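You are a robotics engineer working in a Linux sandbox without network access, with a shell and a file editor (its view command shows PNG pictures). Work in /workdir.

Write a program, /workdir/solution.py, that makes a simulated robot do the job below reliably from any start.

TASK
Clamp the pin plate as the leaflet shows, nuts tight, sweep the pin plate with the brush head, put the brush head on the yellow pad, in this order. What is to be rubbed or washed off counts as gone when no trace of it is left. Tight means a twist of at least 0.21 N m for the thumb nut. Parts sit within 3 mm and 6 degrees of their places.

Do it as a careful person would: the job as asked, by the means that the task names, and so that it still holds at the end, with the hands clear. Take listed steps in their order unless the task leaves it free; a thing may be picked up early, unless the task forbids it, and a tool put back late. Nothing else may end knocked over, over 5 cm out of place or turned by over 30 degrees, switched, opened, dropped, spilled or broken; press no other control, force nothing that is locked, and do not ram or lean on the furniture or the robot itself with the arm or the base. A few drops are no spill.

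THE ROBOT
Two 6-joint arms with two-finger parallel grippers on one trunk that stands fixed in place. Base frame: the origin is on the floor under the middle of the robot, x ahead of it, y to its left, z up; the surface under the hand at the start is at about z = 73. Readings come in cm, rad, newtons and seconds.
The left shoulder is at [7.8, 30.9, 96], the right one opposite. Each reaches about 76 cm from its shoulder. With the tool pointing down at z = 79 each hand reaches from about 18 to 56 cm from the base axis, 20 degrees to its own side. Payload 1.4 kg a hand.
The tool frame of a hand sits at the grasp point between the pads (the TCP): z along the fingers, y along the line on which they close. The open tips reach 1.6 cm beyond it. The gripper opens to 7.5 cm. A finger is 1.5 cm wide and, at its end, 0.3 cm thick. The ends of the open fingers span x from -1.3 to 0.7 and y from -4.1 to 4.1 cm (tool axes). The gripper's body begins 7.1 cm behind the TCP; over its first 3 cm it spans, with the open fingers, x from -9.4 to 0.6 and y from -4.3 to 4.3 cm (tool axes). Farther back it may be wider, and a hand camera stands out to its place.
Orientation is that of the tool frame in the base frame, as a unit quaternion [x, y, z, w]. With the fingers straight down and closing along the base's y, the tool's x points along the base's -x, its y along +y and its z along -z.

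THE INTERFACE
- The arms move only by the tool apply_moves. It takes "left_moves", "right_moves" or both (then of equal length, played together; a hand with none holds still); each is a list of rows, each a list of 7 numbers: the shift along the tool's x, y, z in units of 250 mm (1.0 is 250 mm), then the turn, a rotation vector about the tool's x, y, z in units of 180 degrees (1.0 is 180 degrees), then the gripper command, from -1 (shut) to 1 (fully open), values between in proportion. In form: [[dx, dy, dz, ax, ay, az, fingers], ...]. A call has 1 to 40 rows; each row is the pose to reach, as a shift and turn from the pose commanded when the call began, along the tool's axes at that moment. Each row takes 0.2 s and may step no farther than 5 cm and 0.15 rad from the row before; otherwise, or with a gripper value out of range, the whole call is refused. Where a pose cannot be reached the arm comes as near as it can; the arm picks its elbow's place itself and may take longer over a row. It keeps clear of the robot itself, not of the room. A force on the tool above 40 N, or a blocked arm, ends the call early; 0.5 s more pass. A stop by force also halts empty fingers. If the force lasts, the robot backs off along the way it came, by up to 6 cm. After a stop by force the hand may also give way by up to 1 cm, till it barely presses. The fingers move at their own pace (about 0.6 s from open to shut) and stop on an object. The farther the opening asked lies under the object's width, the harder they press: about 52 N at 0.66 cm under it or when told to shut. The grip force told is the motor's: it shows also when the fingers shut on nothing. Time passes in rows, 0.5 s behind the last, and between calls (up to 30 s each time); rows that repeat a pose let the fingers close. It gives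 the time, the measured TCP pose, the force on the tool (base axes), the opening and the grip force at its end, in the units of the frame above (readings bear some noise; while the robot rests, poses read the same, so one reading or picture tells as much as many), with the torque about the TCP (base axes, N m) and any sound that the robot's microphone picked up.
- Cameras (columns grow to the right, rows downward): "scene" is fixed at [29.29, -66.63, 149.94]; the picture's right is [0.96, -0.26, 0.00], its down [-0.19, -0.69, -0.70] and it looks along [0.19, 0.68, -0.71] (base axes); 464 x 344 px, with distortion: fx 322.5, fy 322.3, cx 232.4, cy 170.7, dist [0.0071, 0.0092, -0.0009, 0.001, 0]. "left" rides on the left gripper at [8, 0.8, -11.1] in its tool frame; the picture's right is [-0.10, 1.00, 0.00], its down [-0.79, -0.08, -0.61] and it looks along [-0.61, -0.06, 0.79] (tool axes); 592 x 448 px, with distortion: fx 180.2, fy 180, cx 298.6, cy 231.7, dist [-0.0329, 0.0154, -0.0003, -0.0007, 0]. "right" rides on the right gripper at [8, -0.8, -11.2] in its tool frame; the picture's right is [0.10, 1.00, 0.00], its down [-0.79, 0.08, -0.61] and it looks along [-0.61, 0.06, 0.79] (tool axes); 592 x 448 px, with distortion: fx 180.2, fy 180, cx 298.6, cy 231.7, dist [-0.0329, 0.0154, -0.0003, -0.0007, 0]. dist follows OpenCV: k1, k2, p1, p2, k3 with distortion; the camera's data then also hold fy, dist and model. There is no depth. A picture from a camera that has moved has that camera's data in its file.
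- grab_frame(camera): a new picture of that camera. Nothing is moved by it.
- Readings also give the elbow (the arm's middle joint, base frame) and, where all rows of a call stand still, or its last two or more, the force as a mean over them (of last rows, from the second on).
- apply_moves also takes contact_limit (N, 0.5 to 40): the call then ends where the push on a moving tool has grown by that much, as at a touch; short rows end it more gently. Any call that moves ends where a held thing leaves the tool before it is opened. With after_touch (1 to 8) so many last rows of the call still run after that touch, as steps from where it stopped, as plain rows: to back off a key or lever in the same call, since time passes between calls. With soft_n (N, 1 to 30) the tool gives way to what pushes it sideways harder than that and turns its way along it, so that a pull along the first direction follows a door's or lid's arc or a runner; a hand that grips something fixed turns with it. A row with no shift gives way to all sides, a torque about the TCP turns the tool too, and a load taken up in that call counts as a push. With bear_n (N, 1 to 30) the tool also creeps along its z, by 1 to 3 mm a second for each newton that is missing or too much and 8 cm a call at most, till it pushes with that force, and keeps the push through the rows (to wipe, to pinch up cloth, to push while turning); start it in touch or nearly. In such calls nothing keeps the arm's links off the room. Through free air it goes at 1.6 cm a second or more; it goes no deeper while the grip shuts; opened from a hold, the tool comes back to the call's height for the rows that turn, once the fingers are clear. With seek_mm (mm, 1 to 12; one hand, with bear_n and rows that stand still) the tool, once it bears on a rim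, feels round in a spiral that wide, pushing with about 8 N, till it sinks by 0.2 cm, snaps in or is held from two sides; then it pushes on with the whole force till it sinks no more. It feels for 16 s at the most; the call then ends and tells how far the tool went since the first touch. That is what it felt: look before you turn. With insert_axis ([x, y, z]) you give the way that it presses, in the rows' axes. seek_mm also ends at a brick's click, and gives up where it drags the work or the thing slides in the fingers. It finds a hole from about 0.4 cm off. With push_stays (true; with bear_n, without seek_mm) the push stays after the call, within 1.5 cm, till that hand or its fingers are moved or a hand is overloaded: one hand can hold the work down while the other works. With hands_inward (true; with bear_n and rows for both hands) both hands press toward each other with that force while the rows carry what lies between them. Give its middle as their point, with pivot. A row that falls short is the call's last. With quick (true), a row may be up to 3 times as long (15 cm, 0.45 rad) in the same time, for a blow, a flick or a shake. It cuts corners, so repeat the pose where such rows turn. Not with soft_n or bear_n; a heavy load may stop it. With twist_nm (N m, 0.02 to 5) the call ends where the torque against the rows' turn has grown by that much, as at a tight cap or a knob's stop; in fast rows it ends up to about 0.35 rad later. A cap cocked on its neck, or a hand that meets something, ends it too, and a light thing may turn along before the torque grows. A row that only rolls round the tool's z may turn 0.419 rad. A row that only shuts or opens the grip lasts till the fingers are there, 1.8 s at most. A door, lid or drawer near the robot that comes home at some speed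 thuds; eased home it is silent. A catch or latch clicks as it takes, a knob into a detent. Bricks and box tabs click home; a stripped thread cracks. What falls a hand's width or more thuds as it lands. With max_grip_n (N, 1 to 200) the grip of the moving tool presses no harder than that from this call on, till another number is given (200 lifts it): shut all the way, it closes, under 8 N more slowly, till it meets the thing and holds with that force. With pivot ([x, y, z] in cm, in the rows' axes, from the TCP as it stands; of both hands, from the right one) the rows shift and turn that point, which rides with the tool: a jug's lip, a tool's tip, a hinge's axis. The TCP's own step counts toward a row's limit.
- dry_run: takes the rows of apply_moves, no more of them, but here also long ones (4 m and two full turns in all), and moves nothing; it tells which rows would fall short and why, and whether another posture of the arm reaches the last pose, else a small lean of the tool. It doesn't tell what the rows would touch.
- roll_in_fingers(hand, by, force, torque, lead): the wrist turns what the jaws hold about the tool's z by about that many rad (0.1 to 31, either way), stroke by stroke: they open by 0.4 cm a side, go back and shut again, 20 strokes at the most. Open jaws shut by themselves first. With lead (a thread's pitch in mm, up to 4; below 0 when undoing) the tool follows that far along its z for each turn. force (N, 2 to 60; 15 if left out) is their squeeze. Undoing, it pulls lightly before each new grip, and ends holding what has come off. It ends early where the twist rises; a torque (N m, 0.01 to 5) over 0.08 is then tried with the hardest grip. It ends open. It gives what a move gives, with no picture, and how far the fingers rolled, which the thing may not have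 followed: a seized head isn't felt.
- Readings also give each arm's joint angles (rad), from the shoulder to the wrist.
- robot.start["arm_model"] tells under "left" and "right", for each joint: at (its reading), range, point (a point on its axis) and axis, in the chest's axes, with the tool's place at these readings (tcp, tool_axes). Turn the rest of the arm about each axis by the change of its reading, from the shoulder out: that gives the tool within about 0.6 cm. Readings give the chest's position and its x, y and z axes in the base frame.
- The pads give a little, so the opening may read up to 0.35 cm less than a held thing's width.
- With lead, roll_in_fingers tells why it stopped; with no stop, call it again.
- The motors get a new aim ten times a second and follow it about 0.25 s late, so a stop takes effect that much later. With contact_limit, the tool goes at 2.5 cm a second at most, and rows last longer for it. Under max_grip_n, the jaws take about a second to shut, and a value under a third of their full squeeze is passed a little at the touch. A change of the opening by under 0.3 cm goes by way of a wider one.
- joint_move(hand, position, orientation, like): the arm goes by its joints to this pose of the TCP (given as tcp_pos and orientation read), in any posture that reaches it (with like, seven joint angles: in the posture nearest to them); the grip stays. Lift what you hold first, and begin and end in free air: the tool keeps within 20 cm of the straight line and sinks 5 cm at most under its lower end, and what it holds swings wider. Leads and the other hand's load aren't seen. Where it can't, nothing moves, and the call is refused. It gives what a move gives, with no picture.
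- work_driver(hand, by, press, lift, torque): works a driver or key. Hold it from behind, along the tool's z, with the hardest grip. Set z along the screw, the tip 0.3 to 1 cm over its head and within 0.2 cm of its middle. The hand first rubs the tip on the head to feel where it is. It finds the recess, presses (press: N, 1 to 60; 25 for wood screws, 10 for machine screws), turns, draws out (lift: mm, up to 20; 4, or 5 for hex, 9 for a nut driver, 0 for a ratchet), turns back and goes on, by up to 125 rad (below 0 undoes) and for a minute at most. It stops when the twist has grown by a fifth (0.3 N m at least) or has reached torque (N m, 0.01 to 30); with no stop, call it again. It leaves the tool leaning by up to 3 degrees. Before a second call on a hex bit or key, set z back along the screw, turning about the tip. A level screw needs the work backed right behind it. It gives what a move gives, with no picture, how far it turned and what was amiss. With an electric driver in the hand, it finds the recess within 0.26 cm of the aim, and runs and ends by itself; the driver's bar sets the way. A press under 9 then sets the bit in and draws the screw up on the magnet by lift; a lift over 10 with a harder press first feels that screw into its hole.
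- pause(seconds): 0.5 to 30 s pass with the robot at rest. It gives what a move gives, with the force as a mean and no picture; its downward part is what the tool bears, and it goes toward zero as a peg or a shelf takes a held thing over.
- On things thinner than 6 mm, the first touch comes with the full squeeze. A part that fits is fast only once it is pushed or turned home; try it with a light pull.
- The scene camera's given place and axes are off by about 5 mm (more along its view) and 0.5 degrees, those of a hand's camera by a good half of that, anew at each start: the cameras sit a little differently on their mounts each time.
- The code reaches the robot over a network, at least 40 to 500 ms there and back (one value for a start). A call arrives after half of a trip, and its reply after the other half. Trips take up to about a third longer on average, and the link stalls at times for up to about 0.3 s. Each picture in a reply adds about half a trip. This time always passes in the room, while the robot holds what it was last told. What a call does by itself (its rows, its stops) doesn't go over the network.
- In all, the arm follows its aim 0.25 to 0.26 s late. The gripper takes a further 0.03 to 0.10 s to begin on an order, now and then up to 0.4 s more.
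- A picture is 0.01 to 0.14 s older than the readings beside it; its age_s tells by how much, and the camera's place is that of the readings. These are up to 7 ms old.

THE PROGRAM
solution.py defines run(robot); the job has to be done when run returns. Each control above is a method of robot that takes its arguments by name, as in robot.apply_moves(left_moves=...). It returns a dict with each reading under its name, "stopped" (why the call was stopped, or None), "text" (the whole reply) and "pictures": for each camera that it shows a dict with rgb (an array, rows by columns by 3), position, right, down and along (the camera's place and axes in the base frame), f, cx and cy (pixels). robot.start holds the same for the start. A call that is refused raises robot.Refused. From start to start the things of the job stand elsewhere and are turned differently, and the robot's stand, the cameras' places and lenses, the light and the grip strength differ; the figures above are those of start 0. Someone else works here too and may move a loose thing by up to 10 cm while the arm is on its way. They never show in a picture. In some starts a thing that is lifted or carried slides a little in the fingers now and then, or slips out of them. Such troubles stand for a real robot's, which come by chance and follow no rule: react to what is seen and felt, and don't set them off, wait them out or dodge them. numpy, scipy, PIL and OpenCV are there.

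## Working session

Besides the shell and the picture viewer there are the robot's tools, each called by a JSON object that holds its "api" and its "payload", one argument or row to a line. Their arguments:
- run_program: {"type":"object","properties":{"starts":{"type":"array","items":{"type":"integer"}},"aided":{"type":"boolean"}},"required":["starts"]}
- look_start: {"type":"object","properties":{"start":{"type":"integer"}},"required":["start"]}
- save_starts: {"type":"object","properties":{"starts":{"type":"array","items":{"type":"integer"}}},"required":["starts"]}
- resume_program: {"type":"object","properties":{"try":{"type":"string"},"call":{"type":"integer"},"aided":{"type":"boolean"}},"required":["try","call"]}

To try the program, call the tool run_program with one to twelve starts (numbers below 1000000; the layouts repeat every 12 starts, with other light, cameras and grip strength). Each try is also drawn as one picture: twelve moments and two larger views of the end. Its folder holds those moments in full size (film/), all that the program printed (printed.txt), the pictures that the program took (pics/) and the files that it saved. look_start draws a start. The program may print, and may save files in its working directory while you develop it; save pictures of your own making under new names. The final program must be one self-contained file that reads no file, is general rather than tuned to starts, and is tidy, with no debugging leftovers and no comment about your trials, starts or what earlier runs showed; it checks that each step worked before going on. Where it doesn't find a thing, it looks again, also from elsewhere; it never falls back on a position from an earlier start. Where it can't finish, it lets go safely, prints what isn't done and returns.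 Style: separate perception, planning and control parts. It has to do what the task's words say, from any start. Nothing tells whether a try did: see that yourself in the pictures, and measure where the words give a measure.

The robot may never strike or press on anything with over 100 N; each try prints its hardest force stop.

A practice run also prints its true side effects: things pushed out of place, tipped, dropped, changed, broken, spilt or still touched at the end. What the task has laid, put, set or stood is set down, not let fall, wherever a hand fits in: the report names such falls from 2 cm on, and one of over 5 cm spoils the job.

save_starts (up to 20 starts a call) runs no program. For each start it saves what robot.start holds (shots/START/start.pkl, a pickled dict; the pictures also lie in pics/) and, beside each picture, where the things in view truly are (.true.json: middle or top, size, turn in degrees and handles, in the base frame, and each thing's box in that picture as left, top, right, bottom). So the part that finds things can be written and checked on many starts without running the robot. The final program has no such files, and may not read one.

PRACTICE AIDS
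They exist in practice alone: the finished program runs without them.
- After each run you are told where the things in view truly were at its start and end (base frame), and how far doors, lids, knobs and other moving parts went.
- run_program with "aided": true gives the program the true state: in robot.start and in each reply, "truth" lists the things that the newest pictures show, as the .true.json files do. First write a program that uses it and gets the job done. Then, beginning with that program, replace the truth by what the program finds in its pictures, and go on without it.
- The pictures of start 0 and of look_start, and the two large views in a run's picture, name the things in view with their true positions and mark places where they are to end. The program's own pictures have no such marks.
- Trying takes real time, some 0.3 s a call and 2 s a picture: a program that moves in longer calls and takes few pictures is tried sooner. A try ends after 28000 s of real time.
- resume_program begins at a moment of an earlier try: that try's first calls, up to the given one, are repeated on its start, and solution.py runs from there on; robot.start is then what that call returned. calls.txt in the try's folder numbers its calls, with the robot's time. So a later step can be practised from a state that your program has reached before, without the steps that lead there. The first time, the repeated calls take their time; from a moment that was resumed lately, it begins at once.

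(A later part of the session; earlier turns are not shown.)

```bash
cd /workdir/dev; cat src/42_outline.py src/44_colour.py src/46_detect.py
```

```text
def silhouette(view, pieces, spacing=1.5):
    """Points on the outline of a union of convex pieces, and its outward normals in the picture."""
    hulls, points, normals, owners = [], [], [], []
    for k, piece in enumerate(pieces):
        pixels = view.project(piece)
        order = cv2.convexHull(pixels.astype(np.float32), returnPoints=False)[:, 0]
        following = np.roll(order, -1)
        sides = pixels[following] - pixels[order]
        outward = unit(sides[:, ::-1] * (1, -1))
        hulls.append((outward, (outward * pixels[order]).sum(1)))
        ends = np.r_[0, np.cumsum(length(sides))]
        count = int(np.clip(ends[-1] / spacing, 8, 150))
        walked = np.interp((np.arange(count) + 0.5) * ends[-1] / count, ends, np.arange(len(ends)))
        side = np.minimum(walked.astype(int), len(order) - 1)
        share = (walked - side)[:, None]
        points.append(piece[order[side]] * (1 - share) + piece[following[side]] * share)
        normals.append(outward[side])
        owners.append(np.full(count, k))
    points, normals, owners = np.vstack(points), np.vstack(normals), np.concatenate(owners)
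    probes = view.project(points) + 1.0 * normals
    free = np.ones(len(points), bool)
    for k, (outward, limits) in enumerate(hulls):
        free &= (owners == k) | ((probes @ outward.T - limits).max(1) > 0)
    return points[free], normals[free]


def match_outline(view, points, normals, reach, depth=2.0):
    """Edges near an outline, between the colours that the picture has on its two sides."""
    pixels = view.project(points)
    inside = view.sample(view.image, pixels - depth * normals)
    outside = view.sample(view.image, pixels + (reach + 1) * normals)
    clear = length((inside - outside) / (inside + outside + 20)) > 0.08
    mix = colour_mix(inside[clear], outside[clear])
    return find_edges(view, view.image, points[clear], normals[clear], mix, reach, 0.15)


def match_tint(view, kind, points, normals, reach):
    """Edges near an outline at which the evidence for a part's tints ends."""
    evidence = functools.reduce(np.maximum, [view.colours.evidence(tint) for tint in kind.filling])
    return find_edges(view, evidence, points, normals, np.full((len(points), 1), 0.5), reach, 0.12)


def fit_outline(kind, expected, spread, sights, reaches=(2, 1.5, 1), by_tint=False):
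    """The pose at which a part's outline fits views, each given with the mask of what hides the part."""
    pose, prior = expected, np.linalg.inv(spread)
    for reach in reaches:
        matches = []
        for view, covered in sights:
            points, normals = silhouette(view, kind.solid(pose))
            seen = view.shows(points, covered)
            if by_tint:
                matches.append(match_tint(view, kind, points[seen], normals[seen], reach))
            else:
                matches.append(match_outline(view, points[seen], normals[seen], reach, 1.5))
        matched_at = inverse(pose)
        for _ in range(2):
            information, pull = prior, prior @ step_between(pose, expected)
            for edges in matches:
                equations = edges.equations(place(pose @ matched_at, edges.points), pose[:3, 3], 0.5 * reach)
                information, pull = information + equations[0], pull + equations[1]
            pose = nudged(pose, np.linalg.solve(information, pull))
        if kind.round:
            pose = nudged(expected, np.r_[(pose - expected)[:3, 3], vector_between(expected[:3, 2], pose[:3, 2])])
    return pose


def outline_agreement(kind, pose, sights):
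    """The share of a part's outline that runs along edges of the pictures."""
    total, weight = 0.0, 1.0
    for view, covered in sights:
        points, normals = silhouette(view, kind.solid(pose), 1.0)
        seen = view.shows(points, covered)
        edges = match_outline(view, points[seen], normals[seen], 1.5, 1.5)
        total, weight = total + np.exp(-2 * edges.misses(edges.points) ** 2).sum(), weight + seen.sum()
    return total / weight


# --------------------------------------------------------------------------------------
# Perception: colours, and what speaks for a part at each pixel.
# --------------------------------------------------------------------------------------

# Middle and spread of each tint as log(red / green), log(blue / green) and log brightness.
TINTS = {
    "mat": ((-0.29, 0.07, 4.48), (0.045, 0.03, 0.2)), "wood": ((0.14, -0.31, 4.74), (0.04, 0.05, 0.2)),
    "sheet": ((-0.41, -0.22, 4.42), (0.05, 0.05, 0.2)), "pad": ((0.12, -1.1, 4.72), (0.035, 0.17, 0.13)),
    "steel": ((-0.04, -0.02, 4.78), (0.03, 0.03, 0.22)), "white": ((-0.02, -0.06, 5.14), (0.03, 0.03, 0.17)),
    "hole": ((-0.03, -0.04, 3.9), (0.06, 0.06, 0.5)), "ring": ((0.12, -0.6, 4.4), (0.08, 0.25, 0.45)),
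    "grey": ((-0.04, -0.03, 4.35), (0.06, 0.06, 0.65)), "black": ((-0.04, -0.03, 3.5), (0.1, 0.1, 0.4)),
    "slate": ((-0.06, -0.09, 4.1), (0.06, 0.05, 0.5)), "bright": ((-0.04, -0.02, 5.1), (0.035, 0.035, 0.38)),
    "brass": ((0.17, -0.75, 4.3), (0.09, 0.22, 0.42)), "orange": ((0.34, -0.8, 4.25), (0.06, 0.22, 0.34)),
    "red": ((0.92, -0.1, 3.9), (0.22, 0.12, 0.38)), "green": ((-0.77, -0.52, 3.85), (0.13, 0.1, 0.4)),
    "collar": ((0.32, -0.7, 4.3), (0.06, 0.22, 0.34)),
    "blue": ((-0.38, 0.52, 4.3), (0.09, 0.09, 0.42)), "sheen": ((-0.04, -0.02, 4.25), (0.06, 0.06, 0.27)),
}
PART_TINTS = ("grey", "black", "brass", "orange", "red", "green", "blue")
MAT_RGB = (62.0, 86.0, 93.0)


@functools.lru_cache
def pixel_rays(size, focal, centre, lens):
    """The direction of each pixel in the camera's axes."""
    pixels = np.stack(np.meshgrid(*map(np.arange, size)), -1).astype(np.float32)
    matrix = np.array([[focal[0], 0, centre[0]], [0, focal[1], centre[1]], [0, 0, 1]])
    flat = cv2.undistortPointsIter(pixels.reshape(-1, 1, 2), matrix, np.array(lens), None, None, (1, 25, 0))
    return unit(np.dstack([flat.reshape(pixels.shape), np.ones(size[::-1])]))


def bare_bench(view):
    """For each pixel, the number of the tint that the bench and its fitted parts show there, and the distance."""
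    rays = pixel_rays(*map(tuple, (view.size, view.focal, view.centre, view.lens))) @ view.pose[:3, :3].T
    fall = np.maximum(-rays[..., 2], 1e-3)
    grey = list(TINTS).index("grey")
    tints = np.array([list(TINTS).index(patch.colour) for patch in PATCHES])
    tops = np.array([patch.top for patch in PATCHES])
    expected, distance = np.full(fall.shape, grey), view.eye[2] / fall
    for level in (0.0, MAT.top, 1.4, RACK_TOP, 2.7, 3.3, BASE_TOP):
        depth = (view.eye[2] - level) / fall
        points = view.eye + rays * depth[..., None]
        patch = PATCH_MAP[Relief.cells(points)]
        hit = tops[patch] > level - 0.01 if level else TABLE.covers(points)
        expected[hit] = np.where(tops[patch[hit]] < level + 0.11, tints[patch[hit]], grey)
        distance[hit] = depth[hit]
    for part in sorted(view.backdrop, key=lambda part: part.pose[2, 3]):
        expected[view.mask(part.solid, 0) > 0] = list(TINTS).index(part.kind.tints[-1])
    return expected, distance.astype(np.float32)


def colour_features(rgb):
    logs = np.log(np.asarray(rgb, np.float32) + 12)
    return np.stack([logs[..., 0] - logs[..., 1], logs[..., 2] - logs[..., 1], logs.mean(-1)], -1)


def tint_rgb(tint):
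    red, blue, light = TINTS[tint][0]
    return (np.exp(np.array([red, 0, blue]) + light - (red + blue) / 3) - 12).astype(np.float32)


class Colours:
    """A view's colours, balanced on the mat, set against what the bare bench would show."""

    def __init__(self, view):
        expected, self.depth = bare_bench(view)
        on_mat = (expected == list(TINTS).index("mat")) & (view.covered == 0) & (self.depth < 60)
        gain = MAT_RGB / np.median(view.image[on_mat], 0) if on_mat.sum() > 300 else np.ones(3)
        self.features = colour_features(view.image * gain)
        bare = np.array([tint_rgb(tint) for tint in TINTS])[expected]
        self.bare = cv2.GaussianBlur(bare, (0, 0), 1.2)
        border = np.minimum(np.abs(self.bare - bare).max(2) / 3, 1)
        self.rest = 0.15 * np.mean([self.density(*TINTS[tint]) for tint in PART_TINTS], 0) + 0.01
        self.rest += border * self.density(colour_features(self.bare), (0.1, 0.16, 0.22))
        for number in np.unique(expected):
            self.rest += cv2.blur((expected == number).astype(np.float32), (3, 3)) * self.density(*list(TINTS.values())[number])
        self.known = {}

    def density(self, middle, spread):
        misses = self.features - np.float32(middle)
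        base = 1 + (misses * misses) @ np.float32(0.2 / np.square(spread))
        return np.float32(0.07 / np.prod(spread)) / (base * base) ** 2

    def evidence(self, tint):
        """From -1 where a pixel surely is not of a part with this tint, to 1 where it surely is."""
        if tint not in self.known:
            middle, spread = TINTS[tint]
            density = self.density(middle, spread)
            for share, weight in ((0.78, 0.3), (0.55, 0.1)):
                blurred = colour_features(share * tint_rgb(tint) + (1 - share) * self.bare)
                density += weight * self.density(blurred, np.maximum(np.multiply(spread, (0.8, 0.9, 0.55)), (0, 0.18, 0)))
            if tint == "black":
                density += 0.15 * self.density(*TINTS["sheen"])
            self.known[tint] = (density - self.rest) / (density + self.rest)
        return self.known[tint]


# --------------------------------------------------------------------------------------
# Perception: finding the parts.
# --------------------------------------------------------------------------------------

def resting_turns(kind):
    """The ways in which a part can lie on a level surface."""
    turns = [np.eye(4), turn("y" if kind.round else "x", np.pi / 2)]
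    if kind in (BUTTON, STOP, NUT):
        turns.append(turn("y", np.pi))
    return np.array(turns)


def seated(kind, hole):
    """The pose of a peg whose stem is in a hole."""
    return shift(*hole, FLOOR.at(hole) - STEM + kind.half[2])


def doubt(across, height, tilt, heading):
    """The covariance of a pose from its standard deviations in bench axes."""
    return np.diag(np.square([across, across, height, tilt, tilt, heading]))


class Search:
    """Looks for parts in a set of views. Parts that are known hide what lies behind them."""

    def __init__(self, views, support, clutter=None, known=()):
        self.views, self.support, self.clutter = views, support, clutter or support
        self.hidden = [view.covered.copy() for view in views]
        self.random = np.random.default_rng(0)
        for part in known:
            self.explain(part)

    def explain(self, part):
        self.clutter = self.clutter.covered_with(part.solid)
        for view, hidden in zip(self.views, self.hidden):
            hidden |= view.mask(part.solid, 1)

    def votes(self, points, tint):
        """The views' mean evidence that points lie inside something of a tint."""
        total, weight = np.zeros(points.shape[:-1]), np.full(points.shape[:-1], 0.15)
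        for view, hidden in zip(self.views, self.hidden):
            pixels, distance = view.project(points), length(points - view.eye)
            layers = np.dstack([view.colours.evidence(tint), view.colours.depth, hidden])
            evidence, depth, covered = np.moveaxis(view.sample(layers, pixels), -1, 0)
            seen = ((pixels > 0) & (pixels < view.size - 1)).all(-1) & (covered < 0.5) & (distance < depth + 0.5)
            share = seen * np.minimum(1, (28 / distance) ** 2)
            total, weight = total + share * evidence, weight + share
        return total / weight

    def spots(self, kind, allowed, count):
        """The places where most speaks for the part's tint."""
        places = Relief.PLACES[::3, ::3]
        use = allowed[::3, ::3]
        levels = np.arange(0.3, min(2 * kind.radius, 3.5), 0.7)
        points = np.c_[places[use], self.support.at(places[use])] + levels[:, None, None] * UP
        score = np.zeros(use.shape, np.float32)
        score[use] = np.maximum(self.votes(points, kind.tints[-1]) - 0.1, 0).sum(0) / len(levels)
        score = cv2.GaussianBlur(score, (0, 0), 1.2 * kind.half[1]) - 0.7 * cv2.GaussianBlur(score, (0, 0), 3 * kind.radius)
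        spots = []
        while len(spots) < count and score.max() > 0.02:
            spots.append(places[np.unravel_index(score.argmax(), score.shape)])
            score[length(places - spots[-1]) < kind.radius] = 0
        return spots

    def uneven(self, spot, radius):
        """Whether there is anything near a spot that a part could lean on."""
        around = np.linspace(0.6, 1, 5)[:, None, None] * ring(radius, 0)[:, :2]
        return np.ptp(self.clutter.at(spot + around)) > 0.3

    def rough_poses(self, kind, spot):
        """Unlike poses near a spot that fill the most votes, each with whether the part lies level."""
        cell, reach = max(0.2, kind.radius / 18), kind.radius + max(1.0, 0.7 * kind.radius)
        low = np.r_[spot - reach, self.support.at(spot) - 0.8]
        shape = np.ceil(np.array([2 * reach, 2 * reach, min(2 * kind.radius + 1.6, 11)]) / cell).astype(int)
        grid = low + cell * np.moveaxis(np.indices(shape), 0, -1)
        volumes = {tint: self.votes(grid, tint) for tint in kind.filling}

        def rated(poses):
            poses[..., 2, 3] -= self.support.gap(poses, kind.rim)
            score = 0
            for tint, points in kind.filling.items():
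                index = np.clip(np.rint((place(poses, points) - low) / cell).astype(int), 0, shape - 1)
                score = score + volumes[tint][tuple(np.moveaxis(index, -1, 0))].mean(-1)
            return score / len(volumes)

        def climbed(poses, freedom):
            for scale in np.geomspace(1, 0.08, 18):
                steps = self.random.normal(size=(len(poses), 9, 5)) * scale * 0.35
                steps[:, 0] = 0
                trials = np.repeat(poses[:, None], 9, 1)
                trials[..., :2, 3] += steps[..., :2] * kind.radius
                turns = Rotation.from_rotvec((steps[..., 2:] * freedom).reshape(-1, 3)).as_matrix()
                trials[..., :3, :3] = turns.reshape(-1, 9, 3, 3) @ trials[..., :3, :3]
                scores = rated(trials)
                poses = trials[np.arange(len(poses)), scores.argmax(1)]
            return poses, scores.max(1)

        def best_unlike(poses, scores, count):
            kept = []
            for k in np.argsort(-scores):
                if len(kept) < count and scores[k] > 0 and not any(alike(kind, poses[k], other) for other in kept):
                    kept.append(poses[k])
            return kept

        guesses = [(seated(kind, hole), True) for hole in SOCKETS.get(kind, ()) if length(spot - hole) < 1.5]
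        seeds = []
        for rest in resting_turns(kind):
            upright = kind.round and abs(rest[2, 2]) > 0.5
            poses, scores = climbed(shift(*spot) @ turn("z", np.arange(4 if upright else 12) * np.pi / 6) @ rest, (0, 0, 1))
            guesses += [(pose, True) for pose in best_unlike(poses, scores, 1 if upright else 2)]
            seeds += list(poses)
        if kind is WASHER and length(spot - WASHER_STANDS).min() < 1:
            return [(shift(*min(WASHER_STANDS, key=lambda stand: length(spot - stand)), STAND_TOP + kind.half[2]), True)]
        if guesses and self.uneven(spot, kind.radius + 1):
            if not kind.round:
                seeds += list(guesses[0][0] @ turn("x", np.arange(24) * np.pi / 12))
            guesses += [(pose, False) for pose in best_unlike(*climbed(np.array(seeds), (1, 1, 1)), 2 if kind.round else 3)]
        return guesses

    def sights(self, kind, pose, count=6):
        """The nearest views that show most of a part, each with the mask of what hides it."""
        points = place(pose, kind.rim)
        sights = [(view, hidden) for view, hidden in zip(self.views, self.hidden) if view.shows(points, hidden).mean() > 0.45]
        return sorted(sights, key=lambda sight: length(sight[0].eye - pose[:3, 3]))[:count]

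    def refined(self, kind, pose, level):
        """The pose fitted to the part's outline, first by its tint and then by the picture's edges."""
        sights = self.sights(kind, pose)
        across = 0.12 * max(2.5, kind.radius)
        spread = doubt(across, 0.01, 0.002, 0.3) if level else doubt(across, across / 3, 0.12, 0.3)
        pose = fit_outline(kind, pose, spread, sights, (5, 3), by_tint=True)
        gap = self.support.gap(pose, kind.rim)
        if level and abs(gap) < 1:
            pose = shift(z=-gap) @ pose
        return fit_outline(kind, pose, spread, sights, (2.5, 1.5, 1))

    def rating(self, kind, pose):
        """How well the part's tints fill its outline and end there: 1 at best, 0 or less if it is not there."""
        total, weight = 0.0, 0.2
        for view, hidden in self.sights(kind, pose, 8):
            solid = kind.solid(pose)
            whole = view.mask(solid, 0)
            left, top, width, height = cv2.boundingRect(whole)
            window = np.s_[max(top - 6, 0):top + height + 6, max(left - 6, 0):left + width + 6]
            filled = np.full(whole[window].shape, -1.0)
            for piece, tint in zip(solid, kind.tints):
                filled = np.where(view.mask([piece], 0)[window], np.maximum(filled, view.colours.evidence(tint)[window]), filled)
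            free = hidden[window] == 0
            distance = cv2.distanceTransform(1 - whole[window], cv2.DIST_L2, 3)
            within, around = free & (distance == 0), free & (distance > 1.5) & (distance < 5)
            if within.any() and around.any():
                spill = np.maximum(view.colours.evidence(kind.tints[-1])[window][around], 0).mean()
                share = min(1, (28 / length(view.eye - pose[:3, 3])) ** 2) * within.sum() / whole.sum()
                inward = np.minimum(cv2.distanceTransform(whole[window], cv2.DIST_L2, 3), 2.5) - 0.7
                total, weight = total + share * (np.average(filled[within], weights=inward[within]) - spill), weight + share
        return total / weight

    def propped(self, kind, pose):
        """Whether something could hold up the raised side of a tilted part."""
        points = place(pose, kind.rim)
        around = points[:, None] + ring(0.35, 0, 8)
        gaps = points[:, 2] - self.clutter.at(around).max(1)
        lowest = np.average(points, 0, np.exp((points[:, 2].min() - points[:, 2]) / 0.03))
        raised = (points - pose[:3, 3]) @ unit((pose[:3, 3] - lowest) * (1, 1, 0)) > 0
        return gaps[raised].min() < 0.2

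    def best_of(self, kind, guesses):
        """The best merit and pose that guesses lead to. A level pose is preferred."""
        def judged(pose, level):
            pose = self.refined(kind, pose, level)
            merit = self.rating(kind, pose) + outline_agreement(kind, pose, self.sights(kind, pose))
            if not level and self.support.gap(pose, kind.rim) < -0.25:
                merit -= 0.5
            return merit - (0 if level else 0.12 if self.propped(kind, pose) else 0.4), pose

        best = max([judged(*guess) for guess in guesses], key=first, default=(-1, None))
        on_stand = kind is WASHER and best[0] > 0.2 and length(best[1][:2, 3] - WASHER_STANDS).min() < 0.5
        if best[0] > 0.2 and not on_stand and self.uneven(best[1][:2, 3], kind.radius + 0.5):
            return max(best, judged(best[1], False), key=first)
        return best

    def right_way_round(self, kind, pose):
        """The pose with a two-faced part's z up, and with a strap's x toward its end hole."""
        if (kind.reversible or kind is PLATE) and pose[2, 2] < 0:
            pose = pose @ turn("x", np.pi)
        if kind is STRAP:
            holes = np.vstack([ring(0.2, kind.half[2], 6) + (*hole, 0) for hole in (STRAP_STUD_HOLE, STRAP_HEEL_HOLE)])
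            return min(pose, pose @ turn("z", np.pi), key=lambda way: self.votes(place(way, holes), "blue").sum())
        return pose

    def find(self, kind, count, region):
        """Finds up to so many parts of a kind in a region."""
        allowed = region & (Relief(self.clutter.heights - self.support.heights).widened(0.5).heights < 0.1)
        finds = [self.best_of(kind, self.rough_poses(kind, spot)) for spot in self.spots(kind, allowed, count + 3)]
        parts = []
        for merit, pose in sorted(finds, key=first, reverse=True):
            if len(parts) < count and merit > 0.6 and allowed[Relief.cells(pose[:3, 3])] and self.rating(kind, pose) > 0.15:
                parts.append(Part(kind, self.right_way_round(kind, pose)))
                self.explain(parts[-1])
                parts[-1].merit = merit  #D
        return parts


def alike(kind, pose, other):
    """Whether two poses of a part look much the same."""
    cosines = (pose[:3, :3] * other[:3, :3]).sum(0)
    upright = abs(cosines[2]) if kind.reversible or kind is PLATE else cosines[2]
    return length(pose[:3, 3] - other[:3, 3]) < 0.3 * kind.radius and upright > 0.9 and (kind.round or abs(cosines[0]) > 0.9)


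def find_furnishings(views):
    """The leaflet and the tray as convex pieces, from the grey places of the table."""
    places = Relief.PLACES[::3, ::3]
    grey = Search(views, FLOOR).votes(np.dstack([places, FLOOR.at(places)]), "grey").astype(np.float32)
    offsets = np.moveaxis(np.indices((101, 141)), 0, -1) * 3 * Relief.CELL - np.array([50, 70]) * 3 * Relief.CELL
    best = (-np.inf, None)
    for yaw in np.radians(np.arange(-30, 31)):
        back, along = np.moveaxis(offsets @ turn("z", yaw)[:2, :2], -1, 0)
        footprint = (back > 0) & (back < 5) & (np.abs(along) < LEAFLET_WIDTH / 2)
        border = (back > -3) & (back < 5) & (np.abs(along) < LEAFLET_WIDTH / 2 + 3)
        score = cv2.filter2D(grey, -1, (2.0 * footprint - border).astype(np.float32)) * (places[..., 0] > 14)
        if score.max() > best[0]:
            best = (score.max(), shift(*places[np.unravel_index(score.argmax(), score.shape)]) @ turn("z", yaw))
    side = (-LEAFLET_WIDTH / 2 - 0.5, LEAFLET_WIDTH / 2 + 0.5)
    leaflet = place(best[1], np.vstack([corners((-0.3, 18), side, [0]), corners((12.5, 18), side, [27])]))
    beside = (grey > 0.5) & (places[..., 1] < -MAT.half[1]) & (np.abs(places[..., 0]) < 20)
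    tray = places[cv2.morphologyEx(beside.astype(np.uint8), cv2.MORPH_OPEN, np.ones((12, 12), np.uint8)) > 0]
    if not len(tray):
        return [leaflet]
    return [leaflet, corners(*zip(tray.min(0) - 0.3, tray.max(0) + 0.3), (0, TRAY_TOP))]
```

```bash
cd /workdir/dev; cat src/50_scene.py src/55_grips.py
```

```text
# --------------------------------------------------------------------------------------
# Perception: what is known to be on the bench.
# --------------------------------------------------------------------------------------

def levelled(kind, pose):
    """The pose turned into the nearest one in which the part lies level."""
    axis = pose[:3, 2]
    wanted = np.sign(axis[2]) * UP if abs(axis[2]) > 0.7 else unit(axis * (1, 1, 0))
    pose = nudged(pose, np.r_[0, 0, 0, vector_between(axis, wanted)])
    if not kind.round:
        pose = nudged(pose, np.r_[0, 0, 0, vector_between(pose[:3, 0], pose[:3, 0] * (1, 1, 0))])
    return pose


class Scene:
    """The furnishings, and the parts whose places are known."""

    def __init__(self):
        self.furnishings, self.parts = [], []

    def loose(self):
        return [part for part in self.parts if not part.fitted]

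    def missing(self):
        """How many parts of each kind have no known place."""
        counts = {kind: kind.count - sum(part.kind is kind for part in self.parts) for kind in KINDS}
        return {kind: count for kind, count in counts.items() if count}

    def solids(self, *without):
        return STUD_SOLIDS + [piece for part in self.parts if part not in without for piece in part.solid]

    def relief(self, *without):
        return FLOOR.covered_with(self.furnishings + self.solids(*without))

    def support(self):
        """What a loose part can lie on."""
        return FLOOR.covered_with([part.solid[0] for part in self.parts if part.fitted and part.kind is PLATE])

    def search(self, views, around=None):
        """Looks for the missing parts in views: everywhere, or within a hand's move around a place."""
        region = TABLE.covers(Relief.PLACES) & (Relief.PLACES[..., 0] < 32) & (np.abs(Relief.PLACES[..., 1]) < 60)
        region &= NOTHING.covered_with(self.furnishings).widened(0.6).heights < -1
        if around is not None:
            region &= length(Relief.PLACES - around[:2]) < 16
        search = Search(views, self.support(), FLOOR.covered_with(self.furnishings + STUD_SOLIDS), self.parts)
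        for kind, count in self.missing().items():
            self.parts += search.find(kind, count, region)

    def close_search(self, part, views):
        """A search in which the hand and the other parts hide what they stand in front of."""
        search = Search(views, self.support(), self.relief(part))
        foot = place(part.pose, part.kind.rim)[:, 2].min()
        others = [piece for other in self.parts if other is not part for piece in other.solid if piece[:, 2].max() > foot + 0.3]
        for view, hidden in zip(views, search.hidden):
            distance = length((part.pose[:3, 3] - view.eye)[:2])
            hidden |= view.mask([piece for piece in others if length((piece.mean(0) - view.eye)[:2]) < distance], 1)
        return search

    def refit(self, part, views):
        """Fits a loose part anew to close views. Tells whether it is still about where it was."""
        kind, search = part.kind, self.close_search(part, views)
        guesses = [(levelled(kind, part.pose), True)]
        if length(step_between(guesses[0][0], part.pose)[3:]) > 0.05:
            guesses.append((part.pose, False))
        if kind is PIN and abs(part.pose[2, 2]) < 0.7:
            guesses += [(pose @ turn("x", np.pi), level) for pose, level in guesses]
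        merit, pose = search.best_of(kind, guesses)
        note("refit", kind.name, f"merit {merit:.2f}", step=step_between(part.pose, pose), pose=pose, kind=kind)  #D
        if merit < 0.6 or search.rating(kind, pose) < 0.15:
            return False
        part.pose = search.right_way_round(kind, pose) if kind is STRAP else pose
        return True

    def vanished(self, view, around):
        """The loose parts near a place that a view shows to be no longer where they were."""
        gone = []
        for part in self.loose():
            if length(part.pose[:3, 3] - around) < 15:
                search = self.close_search(part, [view])
                if view.shows(place(part.pose, part.kind.rim), search.hidden[0]).mean() > 0.7:
                    rating = search.rating(part.kind, part.pose)
                    if rating < 0.25: note("   low", part.kind.name, f"{rating:.2f}", pose=part.pose, kind=part.kind)  #D
                    if rating < -0.1:
                        gone.append(part)
        return gone

    def shown(self, part, views):
        """Whether views show a part where it is thought to be."""
        kind, pose, search = part.kind, part.pose, self.close_search(part, views)
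        sights = search.sights(kind, pose)
        fitted = fit_outline(kind, pose, doubt(0.2, 0.01, 0.01, 0.1), sights, (3, 2, 1.5, 1))
        rating, agreement = search.rating(kind, fitted), outline_agreement(kind, fitted, sights)
        note("sits", kind.name, f"rating {rating:.2f} agreement {agreement:.2f}", step=step_between(pose, fitted), pose=pose, kind=kind)  #D
        return rating > 0 and agreement > 0.3 and length(fitted[:3, 3] - pose[:3, 3]) < 0.3


def outline_scores(view, kind, pose, offsets):
    """How much speaks for a part's outline in a view, for each of some shifts of its pose."""
    points, normals = silhouette(view, kind.solid(pose), 1.0)
    points = points + offsets[:, None]
    pixels = view.project(points)
    evidence = functools.reduce(np.maximum, [view.colours.evidence(tint) for tint in kind.filling])
    inside, outside = (view.sample(view.image, pixels + side * normals) for side in (-1.0, 1.0))
    contrast = np.minimum(length((inside - outside) / (inside + outside + 20)) / 0.2, 1)
    ending = view.sample(evidence, pixels - 1.5 * normals) - view.sample(evidence, pixels + 1.5 * normals)
    return ((contrast - 0.4 + 0.3 * ending) * view.shows(points, view.covered)).sum(1)


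def fit_in_hand(kind, hold, views):
    """Where a part lies in the fingers of the first view's hand, given where it was thought to."""
    tool = views[0].tool
    axes = np.kron(np.eye(2), tool[:3, :3])
    spread = axes @ np.diag(np.square((0.2, 0.04, 0.2, 0.015, 0.06, 0.015))) @ axes.T
    slides = corners(np.arange(-8, 9) * 0.1, [0], np.arange(-8, 9) * 0.1) @ tool[:3, :3].T

    def merits(pose, offsets):
        step = step_between(tool @ hold, pose)
        unlikely = np.log1p(length(step[:3] + offsets) ** 2 / 0.15 ** 2 + length(step[3:]) ** 2 / 0.04 ** 2)
        return sum(outline_scores(view, kind, pose, offsets) for view in views) - 2.0 * unlikely

    guesses = []
    for swing in np.radians(np.arange(-36, 37, 6)):
        pose = tool @ shift(*PINCH) @ turn("y", swing) @ shift(*-PINCH) @ hold
        scores = merits(pose, slides)
        guesses.append((scores.max(), shift(*slides[scores.argmax()]) @ pose))
    sights = [(view, view.covered) for view in views]
    guesses = [tool @ hold] + [pose for _, pose in sorted(guesses, key=first, reverse=True)[:3]]
    fits = [fit_outline(kind, guess, spread, sights) for guess in guesses]
    pose = max(fits, key=lambda pose: merits(pose, np.zeros((1, 3)))[0])
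    note("  in hand", len(views), [round(outline_agreement(kind, pose, [sight]), 2) for sight in sights], step=step_between(hold, inverse(tool) @ pose), pose=pose, kind=kind)  #D
    return inverse(tool) @ pose


# --------------------------------------------------------------------------------------
# Planning: ways to hold a part, and what it costs to use them at a place.
# --------------------------------------------------------------------------------------

PINCH = np.array([0.0, 0.0, 0.95])
PAD_EDGES = ConvexHull([(-0.59, 1.57), (0.59, 1.57), (0.33, -0.6), (-2.3, -0.6)]).equations
JAW_PLAY = 1.1
LEAST_SLACK = 0.05


def surface_points(piece, spacing):
    """Points all over a piece that is given by eight corners."""
    cube = piece.reshape(2, 2, 2, 3)
    counts = [int(np.ceil(length(np.diff(cube, axis=axis)).max() / spacing)) + 1 for axis in range(3)]
    weights = [np.linspace((1, 0), (0, 1), count) for count in counts]
    outer = np.ones(counts, bool)
    outer[1:-1, 1:-1, 1:-1] = False
    return np.einsum("ia,jb,kc,abcd->ijkd", *weights, cube)[outer]


@functools.cache
def hand_points(opening):
    """Points on the fingertips, on the rest of the fingers, and on the hand's body."""
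    fingers = finger_pieces(opening)
    return [np.vstack([surface_points(piece, spacing) for piece in pieces])
            for pieces, spacing in ((fingers[::2], 0.4), (fingers[1::2], 0.8), (HAND_BODY, 1.6))]


def handles_of(kind):
    """Where a part can be held: frames whose y the jaws shut along, width, and the face's half sizes."""
    piece = kind.pieces[kind.handle]
    middle, half = shift(*piece.mean(0)), np.ptp(piece, axis=0) / 2
    if kind.round:
        return [(middle[None], kind.width, (0.0, half[2]))]
    sides = turn("z", [0, np.pi])
    if kind is not BRUSH:
        return [(sides, kind.width, half[::2])]
    shoulders = np.concatenate([shift(x, 0, -2.125) @ turn("x", np.pi / 2) @ sides for x in (-2.3, 2.3)])
    return [(middle @ turn("z", np.arange(12) * np.pi / 6), kind.width, (0.0, half[2])), (shoulders, 4.75, (0.8, 1.42))]


def pad_contact(tool, face):
    """How many points of a part's face lie well within the pads."""
    within = -(place(inverse(tool), face)[:, ::2] @ PAD_EDGES[:, :2].T + PAD_EDGES[:, 2]).max(1)
    return np.clip(within / 0.25, 0, 1).sum()


def keeps_off(kind, tool, width):
    """Whether the hand touches a part nowhere but with its pads."""
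    points = place(tool, np.vstack(hand_points(width + 0.3))[::3])
    points = points[(np.abs(points) < kind.half).all(1)]
    return not (len(points) and kind.contains(points).any())


def grips_on(kind, frames, width, half):
    """Tool poses in a part's frame that hold it by a handle, with their costs and the width."""
    offsets = {PLATE: (-0.6, 0, 0.6), STRAP: np.linspace(-2.4, 2.4, 5), BRUSH: (0,)}.get(kind, (-0.45, -0.33, -0.18, 0, 0.18, 0.33, 0.45))
    heights = np.linspace(-1, 1, 11 if kind.round else 7) * (half[1] + 0.3)
    offset, height, pitch = corners(offsets, heights, np.radians(np.arange(-180, 180, 5))).T
    tools = shift(offset, 0, height) @ tool_turn(0, pitch) @ shift(*-PINCH)
    face = corners(np.linspace(-half[0], half[0], int(half[0] / 0.08) + 1), [0], np.arange(0.025 - half[1], half[1], 0.05))
    contact = np.array([pad_contact(tool, face) for tool in tools])
    contact = np.minimum(contact / min(contact.max(), 300 if half[0] else 36 if kind is BRUSH else 26), 1)
    costs = 4 * (1 - contact) + np.abs(offset) * (0.25 if kind is STRAP else 1.0) + 0.3 * np.abs(height) * (kind is BRUSH)
    tools = (frames[:, None] @ tools[contact > 0.3]).reshape(-1, 4, 4)
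    usable = [kind.round or keeps_off(kind, tool, width) for tool in tools]
    return tools[usable], np.tile(costs[contact > 0.3], len(frames))[usable], np.full(sum(usable), width)


@functools.cache
def grips_for(kind):
    return [np.concatenate(column) for column in zip(*[grips_on(kind, *handle) for handle in handles_of(kind)])]


def symmetries(kind):
    """The turns that leave a part as it was."""
    turns = turn("z", np.arange(24) * np.pi / 12 if kind.round else [0] if kind is STRAP else [0, np.pi])
    return np.concatenate([turns, turn("x", np.pi) @ turns]) if kind.reversible else turns


def reach_costs(model, tools, rise):
    """What it costs an arm to take up tool poses and to move straight up from them."""
    costs = np.zeros(len(tools))
    for height in (0.0, rise):
        joints = model.joints_at(shift(z=height) @ tools, rounds=0)
        slack = slack_of(joints)
        costs += np.where(slack > LEAST_SLACK, 1.2 * np.maximum(1 - slack / 0.3, 0) ** 2 + 0.08 * joints[:, 5] ** 2, np.inf)
    return costs


def crowding_costs(tools, obstacles, width, opening):
    """What it costs to have the hand, shut to a width or open, at tool poses among obstacles."""
    tips, shanks, body = hand_points(opening)
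    tips = np.vstack([tips, hand_points(width)[0]])
    tests = [(body, 1.0, 0.3, np.inf), (tips, 0.125, 0.02, np.inf), (shanks, 0.375, 0.15, np.inf), (tips, 0.125, 0.1, 1.0),
             (tips, 0.25, 0.2, 1.5), (tips, 0.5, 0.2, 1.0), (tips, 0.875, 0.3, 0.5),
             (shanks, 0.875, 0.6, 1.0), (body, 1.5, 1.0, 1.0)]
    costs = np.zeros(len(tools))
    for points, margin, headroom, price in tests:
        live = np.flatnonzero(np.isfinite(costs))
        costs[live[obstacles.widened(margin).gap(tools[live], points) < headroom]] += price
    return costs


class Site:
    """A place where a part rests, with the cost of holding it there for each arm and grip.

    depth is how far the part slides straight down into the place. The costs leave out what
    stands around until check has been called for a grip.
    """

    def __init__(self, kind, pose, depth, obstacles, models, price=0.0):
        self.kind, self.pose, self.depth, self.obstacles = kind, pose, depth, obstacles
        self.poses = pose @ symmetries(kind)
        self.grips, grip_costs, self.widths = grips_for(kind)
        self.checked = np.zeros(len(self.grips), bool)

        downward = -self.grips[:, :3, 2] @ self.poses[:, 2, :3].T
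        grip, posed = np.nonzero(downward > 0.45)
        clear = FLOOR.gap(self.poses[posed] @ self.grips[grip], np.vstack(hand_pieces(kind.width + JAW_PLAY))) > 0.02
        self.grip, self.posed = grip[clear], posed[clear]
        tools = self.poses[self.posed] @ self.grips[self.grip]
        self.options = (price + grip_costs[self.grip] / 2 + 3 * (1 + tools[:, 2, 2])
                        + [reach_costs(model, tools, depth + 1.5) for model in models])
        self.sum_up()

    def sum_up(self):
        live = np.isfinite(self.options).any(0)
        self.options, self.grip, self.posed = self.options[:, live], self.grip[live], self.posed[live]
        self.costs = np.full((len(self.options), len(self.grips)), np.inf, np.float32)
        for costs, options in zip(self.costs, self.options):
            np.minimum.at(costs, self.grip, options)

    def check(self, grips):
        fresh = np.isin(self.grip, grips) & ~self.checked[self.grip]
        self.checked[grips] = True
        if fresh.any():
            itself = NOTHING.covered_with(self.kind.solid(self.pose)).widened(0.25)
            for width in np.unique(self.widths):
                rows = np.flatnonzero(fresh & (self.widths[self.grip] == width))
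                tools = self.poses[self.posed[rows]] @ self.grips[self.grip[rows]]
                touching = itself.gap(tools, np.vstack(hand_points(width + JAW_PLAY))) < 0.1
                self.options[:, rows] += np.where(touching, np.inf, crowding_costs(tools, self.obstacles, width, width + JAW_PLAY))
            self.sum_up()

    def best_pose(self, arm, grip):
        """Which of the part's equal poses suits a grip best."""
        return self.poses[self.posed[np.where(self.grip == grip, self.options[arm], np.inf).argmin()]]
```

```bash
cd /workdir/dev; cat src/60_plan.py src/62_watch.py
```

```text
# --------------------------------------------------------------------------------------
# Planning: from where a part lies to where it belongs, and ways through the air.
# --------------------------------------------------------------------------------------

REGRASP_COST = 9.0
HEADROOM = 2.0


@dataclass(eq=False)
class Goal:
    """Where a part belongs. It slides down by depth into the place, the last drop of it on its own."""
    kind: Kind
    pose: np.ndarray
    depth: float
    drop: float = 0.0
    part: Part = None


def on_stud(kind, stud, level, drop=0.0):
    pose = shift(*stud, BASE_TOP + level + kind.half[2]) @ turn("z", np.sign(stud[1]) * np.pi / 2)
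    if kind is STRAP:
        pose = pose @ shift(-STRAP_STUD_HOLE[0])
    return Goal(kind, pose, STUD_TOP - BASE_TOP - level, drop)


def leaflet_steps():
    """The goals of each step of the leaflet."""
    def pegs(kind, holes):
        return [Goal(kind, seated(kind, hole), STEM) for hole in holes]

    return [pegs(BUTTON, BUTTON_HOLES), pegs(PIN, PIN_HOLES), pegs(STOP, STOP_HOLES), pegs(POST, HEEL_HOLES),
            [on_stud(SLEEVE, stud, 0.0) for stud in STUDS],
            [Goal(PLATE, shift(z=PLATE_TOP - PLATE.half[2]) @ turn("z", np.pi / 2), 1.5)],
            [on_stud(STRAP, stud, 2.95) for stud in STUDS],
            [on_stud(WASHER, stud, 4.15, drop=0.5) for stud in STUDS],
            [on_stud(NUT, stud, 4.65) for stud in STUDS]]


@dataclass
class Move:
    """One pick and place. goal is None where the part is only put down to be taken anew."""
    cost: float
    part: Part
    arm: int
    grip: np.ndarray
    width: float
    start: np.ndarray
    end: np.ndarray
    target: Site
    goal: Goal = None


@dataclass
class Shove:
    """Tool poses along which the shut fingers turn a part where it lies, and where it will end."""
    cost: float
    part: Part
    arm: int
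    tools: np.ndarray
    end: np.ndarray


def cheapest_chain(source, stops, targets):
    """The cheapest sites from a source to a target, by way of two stops at most, with their cost."""
    def links(these, those):
        costs = np.array([site.costs.ravel() for site in those])
        usable = [np.isfinite(site.costs.ravel()) for site in these]
        return np.array([(site.costs.ravel()[use] + costs[:, use]).min(1, initial=np.inf) for site, use in zip(these, usable)])

    direct = links([source], targets)[0]
    best = (direct.min(), [source, targets[direct.argmin()]])
    if stops:
        there, onward = links([source], stops)[0] + REGRASP_COST, links(stops, targets)
        ends, onward = onward.argmin(1), onward.min(1)
        k = (there + onward).argmin()
        best = min(best, (there[k] + onward[k], [source, stops[k], targets[ends[k]]]), key=first)
        if best[0] > there.min() + REGRASP_COST + onward.min():
            near, far = np.flatnonzero(np.isfinite(there)), np.flatnonzero(np.isfinite(onward))
            totals = there[near, None] + links([stops[j] for j in far], [stops[i] for i in near]).T + onward[far]
            i, j = np.unravel_index(totals.argmin(), totals.shape)
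            chain = [source, stops[near[i]], stops[far[j]], targets[ends[far[j]]]]
            best = min(best, (totals[i, j] + REGRASP_COST, chain), key=first)
    return best


def first_move(part, source, stops, targets):
    """The first move of the cheapest chain whose grips are all clear of what stands around."""
    while targets:
        cost, chain = cheapest_chain(source, stops, targets)
        if not np.isfinite(cost):
            break
        settled = True
        for start, end in zip(chain, chain[1:]):
            order = np.argsort((start.costs + end.costs).min(0))
            if not (start.checked & end.checked)[order[0]]:
                settled = False
                start.check(order[:120])
                end.check(order[:120])
        if settled:
            target = chain[1]
            arm, grip = np.unravel_index((source.costs + target.costs).argmin(), source.costs.shape)
            return Move(cost, part, arm, source.grips[grip], source.widths[grip],
                        source.best_pose(arm, grip), target.best_pose(arm, grip), target)
    return None


def lying_at(pose, kind):
    """The pose brought down onto the floor."""
    return shift(z=-FLOOR.gap(pose, kind.rim)) @ pose


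def free_spots(obstacles, radius, level, count):
    """Places at a level with room around them, spread out from the table's front edge on."""
    spots = corners(np.arange(-15.0, 11, 1.5), np.arange(-39.0, 40, 1.5), [0])
    around = spots[:, None] + np.vstack([ring(r, 0, 40) for r in np.arange(0.1, radius + 0.4, 0.4)])
    spots = spots[np.abs(obstacles.at(around) - level).max(1) < 0.05]
    chosen = []
    while len(spots) and len(chosen) < count:
        chosen.append(spots[0])
        spots = spots[length(spots - spots[0]) > 8.5]
    return chosen


def stopping_sites(kind, obstacles, models):
    """Places where a part can be put down in order to take it in another way."""
    holes = POST_RACK_HOLES if kind is POST else RACK_HOLES if kind in SOCKETS else []
    sites = [Site(kind, seated(kind, hole), STEM, obstacles, models, price=1.0)
             for hole in holes if obstacles.widened(1.5).at(hole) < RACK_TOP + 0.05]
    spots = free_spots(obstacles, kind.radius + 0.7, MAT_TOP, 10)
    if kind in (BUTTON, PIN):
        spots += free_spots(obstacles, kind.radius + 0.5, BASE_TOP, 3)
    rests = [] if kind in SOCKETS else [np.eye(4)]
    rests += [] if kind in (PLATE, STRAP, WASHER) else [resting_turns(kind)[1]]
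    for spot, rest in itertools.product(spots, rests):
        upright = rest[2, 2] > 0.5
        for heading in np.arange(1 if upright and kind.round else 12) * np.pi / 6:
            pose = lying_at(shift(*spot) @ turn("z", heading) @ rest, kind)
            sites.append(Site(kind, pose, 0.0, obstacles, models, price=0.0 if upright else 1.0))
    return sites


def resting_depth(kind, pose):
    """How far a part has to be drawn up to come free of a hole or a stud."""
    if length(pose[:2, 3] - STUDS).min() < 1:
        return max(STUD_TOP - pose[2, 3] + kind.half[2], 0.0)
    return float(np.clip(-FLOOR.gap(pose, kind.rim), 0, STEM))


class Planner:
    """Finds the next thing to do toward getting a part to a goal."""

    def __init__(self, scene, models):
        self.scene, self.models = scene, models

    def next_action(self, parts, goals):
        def cheapest(plan):
            return min(filter(None, map(plan, parts)), key=lambda action: action.cost, default=None)

        move = cheapest(lambda part: self.move(part, goals, regrasp=False))
        if move and move.cost < REGRASP_COST + 3:
            return move
        return cheapest(lambda part: self.move(part, goals)) or cheapest(self.clearing) or cheapest(self.shove)

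    def source(self, part, obstacles):
        return Site(part.kind, part.pose, resting_depth(part.kind, part.pose), obstacles, self.models)

    def move(self, part, goals, regrasp=True):
        kind, obstacles = part.kind, self.scene.relief(part)
        targets = {Site(kind, shift(z=goal.drop) @ goal.pose, goal.depth - goal.drop, obstacles, self.models): goal
                   for goal in goals}
        stops = stopping_sites(kind, obstacles, self.models) if regrasp else []
        move = first_move(part, self.source(part, obstacles), stops, list(targets))
        if move:
            move.goal = targets.get(move.target)
        return move

    def holding_cost(self, part, obstacles):
        source = self.source(part, obstacles)
        move = first_move(part, source, [], [source])
        return move.cost / 2 if move else np.inf

    def clearing(self, part):
        """A move that takes away a loose part which keeps the hand from this one."""
        if np.isfinite(self.holding_cost(part, self.scene.relief(part))):
            return None
        for other in sorted(self.scene.loose(), key=lambda other: length(other.pose[:3, 3] - part.pose[:3, 3]))[1:6]:
            if np.isfinite(self.holding_cost(part, self.scene.relief(part, other))):
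                obstacles = self.scene.relief(other)
                sites = [site for site in stopping_sites(other.kind, obstacles, self.models)
                         if length(site.pose[:3, 3] - part.pose[:3, 3]) > 20]
                move = first_move(other, self.source(other, obstacles), [], sites)
                if move:
                    return move
        return None

    def shove(self, part):
        """A push near one end of a part that turns it to where the hand can take it."""
        kind, obstacles = part.kind, self.scene.relief(part)
        axis = 2 if kind.round else 0
        along = unit(part.pose[:3, axis] * (1, 1, 0))
        if abs(part.pose[2, axis]) > 0.5 or np.isfinite(self.holding_cost(part, obstacles)):
            return None
        shoves = []
        for end, side, angle in itertools.product((-1, 1), (-1, 1), np.radians((40, 60, 80))):
            push = side * np.cross(UP, along)
            pivot = shift(*(part.pose[:3, 3] - 0.45 * end * kind.half[axis] * along))
            swings = pivot @ turn("z", end * side * np.linspace(0, angle, 12)) @ inverse(pivot)
            swept = place(swings @ part.pose, kind.rim)
            if (obstacles.at(swept) > np.maximum(swept[..., 2] + 0.3, obstacles.at(swept[0]).max() + 0.1)).any():
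                continue
            final = swings[-1] @ part.pose
            if kind.reversible and not kind.round:
                final = lying_at(shift(*final[:3, 3]) @ turn("z", np.arctan2(final[1, 0], final[0, 0])), kind)
            holding = self.holding_cost(Part(kind, final), obstacles)
            touch = part.pose[:3, 3] + end * (kind.half[axis] - 0.9) * along - (kind.half[1] + 0.4) * push
            tips = np.vstack([touch - np.outer([1.0, 0.5], push), place(swings, touch)])
            tips[:, 2] = obstacles.widened(0.75).at(tips) + 0.3
            for arm, model in enumerate(self.models if np.isfinite(holding) else []):
                outward = tips[0] - model.shoulder()
                for lean in np.radians((0, 15, 25, 35, 45)):
                    turned_tool = tool_turn(np.arctan2(outward[1], outward[0]), lean)
                    tip = min(place(turned_tool, finger_pieces(0.0)[0]), key=lambda point: point[2])
                    tools = shift(*(tips - tip).T) @ turned_tool
                    cost = (reach_costs(model, tools, 2.0) + crowding_costs(tools, obstacles, 0.0, 0.0)).max()
                    if np.isfinite(cost) and self.scene.relief().gap(tools[0], np.vstack(hand_points(0.0))) > 0.1:
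                        shoves.append(Shove(cost + holding + angle + lean, part, arm, tools, final))
        return min(shoves, key=lambda shove: shove.cost, default=None)


def route(model, start, end, points, obstacles):
    """Joint angles along a way that leaves and enters two tool poses upright and keeps above the obstacles."""
    def nearest_joints(tools):
        return np.clip(model.joints_at(tools, rounds=1), JOINT_LOW + LEAST_SLACK / 2, JOINT_HIGH - LEAST_SLACK / 2)

    def column(pose, height):
        return nearest_joints(shift(z=np.linspace(0, height, int(height / 0.5) + 2)) @ pose)

    ends = nearest_joints(np.array([start, end]))
    count = int(np.abs(ends[1] - ends[0]).max() / 0.02) + 3
    direct = model.frames(np.linspace(*ends, count))[6]
    inward = unit((model.shoulder() - direct[:, :3, 3]) * (1, 1, 0)) * np.sin(np.linspace(0, np.pi, count))[:, None]
    apart = np.maximum(np.abs(np.arange(count) - np.arange(count)[:, None]) - 5, 0)
    ways = []
    for pull in (0, 4, 8, 14, 20):
        lift = np.zeros(count)
        for _ in range(5):
            joints = nearest_joints(shift(*(pull * inward + lift[:, None] * UP).T) @ direct)
            lack = HEADROOM - obstacles.widened(1.5).gap(model.frames(joints)[6], points)
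            if lack.max() < 0.3:
                break
            lift = np.clip((lift + np.maximum(lack, 0) - 0.3 * apart).max(1), 0, 20)
        ways.append((lift.max() + 0.6 * pull + 10 * max(lack.max() - 0.3, 0), lack.max(), lift, joints))
        if ways[-1][0] < 0.6 * pull + 6:
            break
    _, lack, lift, joints = min(ways, key=first)
    if lack > HEADROOM - 0.5:
        return None
    return [column(direct[0], lift[0]), joints, column(direct[-1], lift[-1])[::-1]]


# --------------------------------------------------------------------------------------
# Planning: where the free hand can watch the working one from.
# --------------------------------------------------------------------------------------

# Balls that cover an arm: shares of the way along its links, and places in the tool frame with radii.
LINK_BALLS = np.array([np.interp(np.arange(0, 3.01, 0.25), range(4), corner) for corner in np.eye(4)]).T
HAND_BALLS = np.array([(-4.4, 0, -15, 4.8), (8, 0, -12, 4), (3, 0, -12.5, 2.8), (-0.5, 2.2, 0, 2.6), (-0.5, -2.2, 0, 2.6),
                       *[(x, y, -8, 4) for x in (-7, -2) for y in (-2.5, 2.5)], (-2.5, 2.5, -4, 3.8), (-2.5, -2.5, -4, 3.8)])
BALL_RADII = np.r_[np.full(len(LINK_BALLS), 5.5), HAND_BALLS[:, 3]]


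def arm_balls(model, joints):
    frames = model.frames(joints)
    links = LINK_BALLS @ np.stack([frame[..., :3, 3] for frame in frames[1:5]], -2)
    return np.concatenate([links, place(frames[6], HAND_BALLS[:, :3])], -2)


def arm_gaps(model, joints, balls):
    """How far an arm stays from the other one's balls, at each set of joint angles."""
    own = arm_balls(model, joints)
    apart = length(own[:, :, None] - balls.reshape(-1, 3)) - BALL_RADII[:, None] - np.tile(BALL_RADII, len(balls))
    return apart.min((1, 2))


def watching_poses(model, lens, spot, blind, obstacles):
    """Tool poses from which a camera sees a spot from the side, with how well it sees along the blind direction."""
    distance, bearing, height, swing, lean = corners((17, 21, 25, 30), np.radians(np.arange(0, 360, 15)), (7, 10, 14),
                                                     np.radians((-40, -20, 0, 20, 40)), np.radians((10, 25, 40, 55))).T
    eyes = spot + np.c_[distance * np.cos(bearing), distance * np.sin(bearing), height]
    turns = tool_turn(bearing + np.pi + swing, lean)
    tools = shift(*(eyes - place(turns, model.mount()[:3, 3])).T) @ turns
    tools = tools[slack_of(model.joints_at(tools, rounds=0)) > 0.15]
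    tools = tools[obstacles.widened(1.5).gap(tools, np.vstack(hand_points(FULL_OPENING))[::5]) > HEADROOM]
    local = place(inverse(tools @ model.mount()), np.array([spot, spot + blind]))
    pixels, moved = np.moveaxis(local[..., :2] / local[..., 2:] * lens.focal + lens.centre, 1, 0)
    inside = ((pixels > 45) & (pixels < lens.size - 45)).all(1)
    free = lens.sample(cv2.dilate(lens.covered, np.ones((41, 41), np.uint8)), pixels, cv2.INTER_NEAREST) == 0
    return tools[inside & free], length(moved - pixels)[inside & free]


def watching_way(model, start, lens, part, hand, blind, balls, obstacles):
    """A way for the free hand to where it best sees a held part past the hand's pieces, or None."""
    tools, sharpness = watching_poses(model, lens, part.pose[:3, 3], blind, obstacles)
    roomy = arm_gaps(model, model.joints_at(tools, rounds=0), balls) > 3
    view, ranked = copy.copy(lens), []
    for tool in tools[roomy][np.argsort(-sharpness[roomy])[:150]]:
        view.pose = tool @ model.mount()
        points, normals = silhouette(view, part.solid, 1.0)
        seen = view.shows(points, lens.covered | view.mask(hand, 1))
        ranked.append((np.sum((view.gradients(points[seen], normals[seen]) @ blind) ** 2), tool))
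    for _, tool in sorted(ranked, key=first, reverse=True)[:12]:
        legs = route(model, start, tool, np.vstack(hand_points(FULL_OPENING)), obstacles)
        if legs and arm_gaps(model, np.vstack(legs), balls).min() > 2:
            return legs
    return None
```

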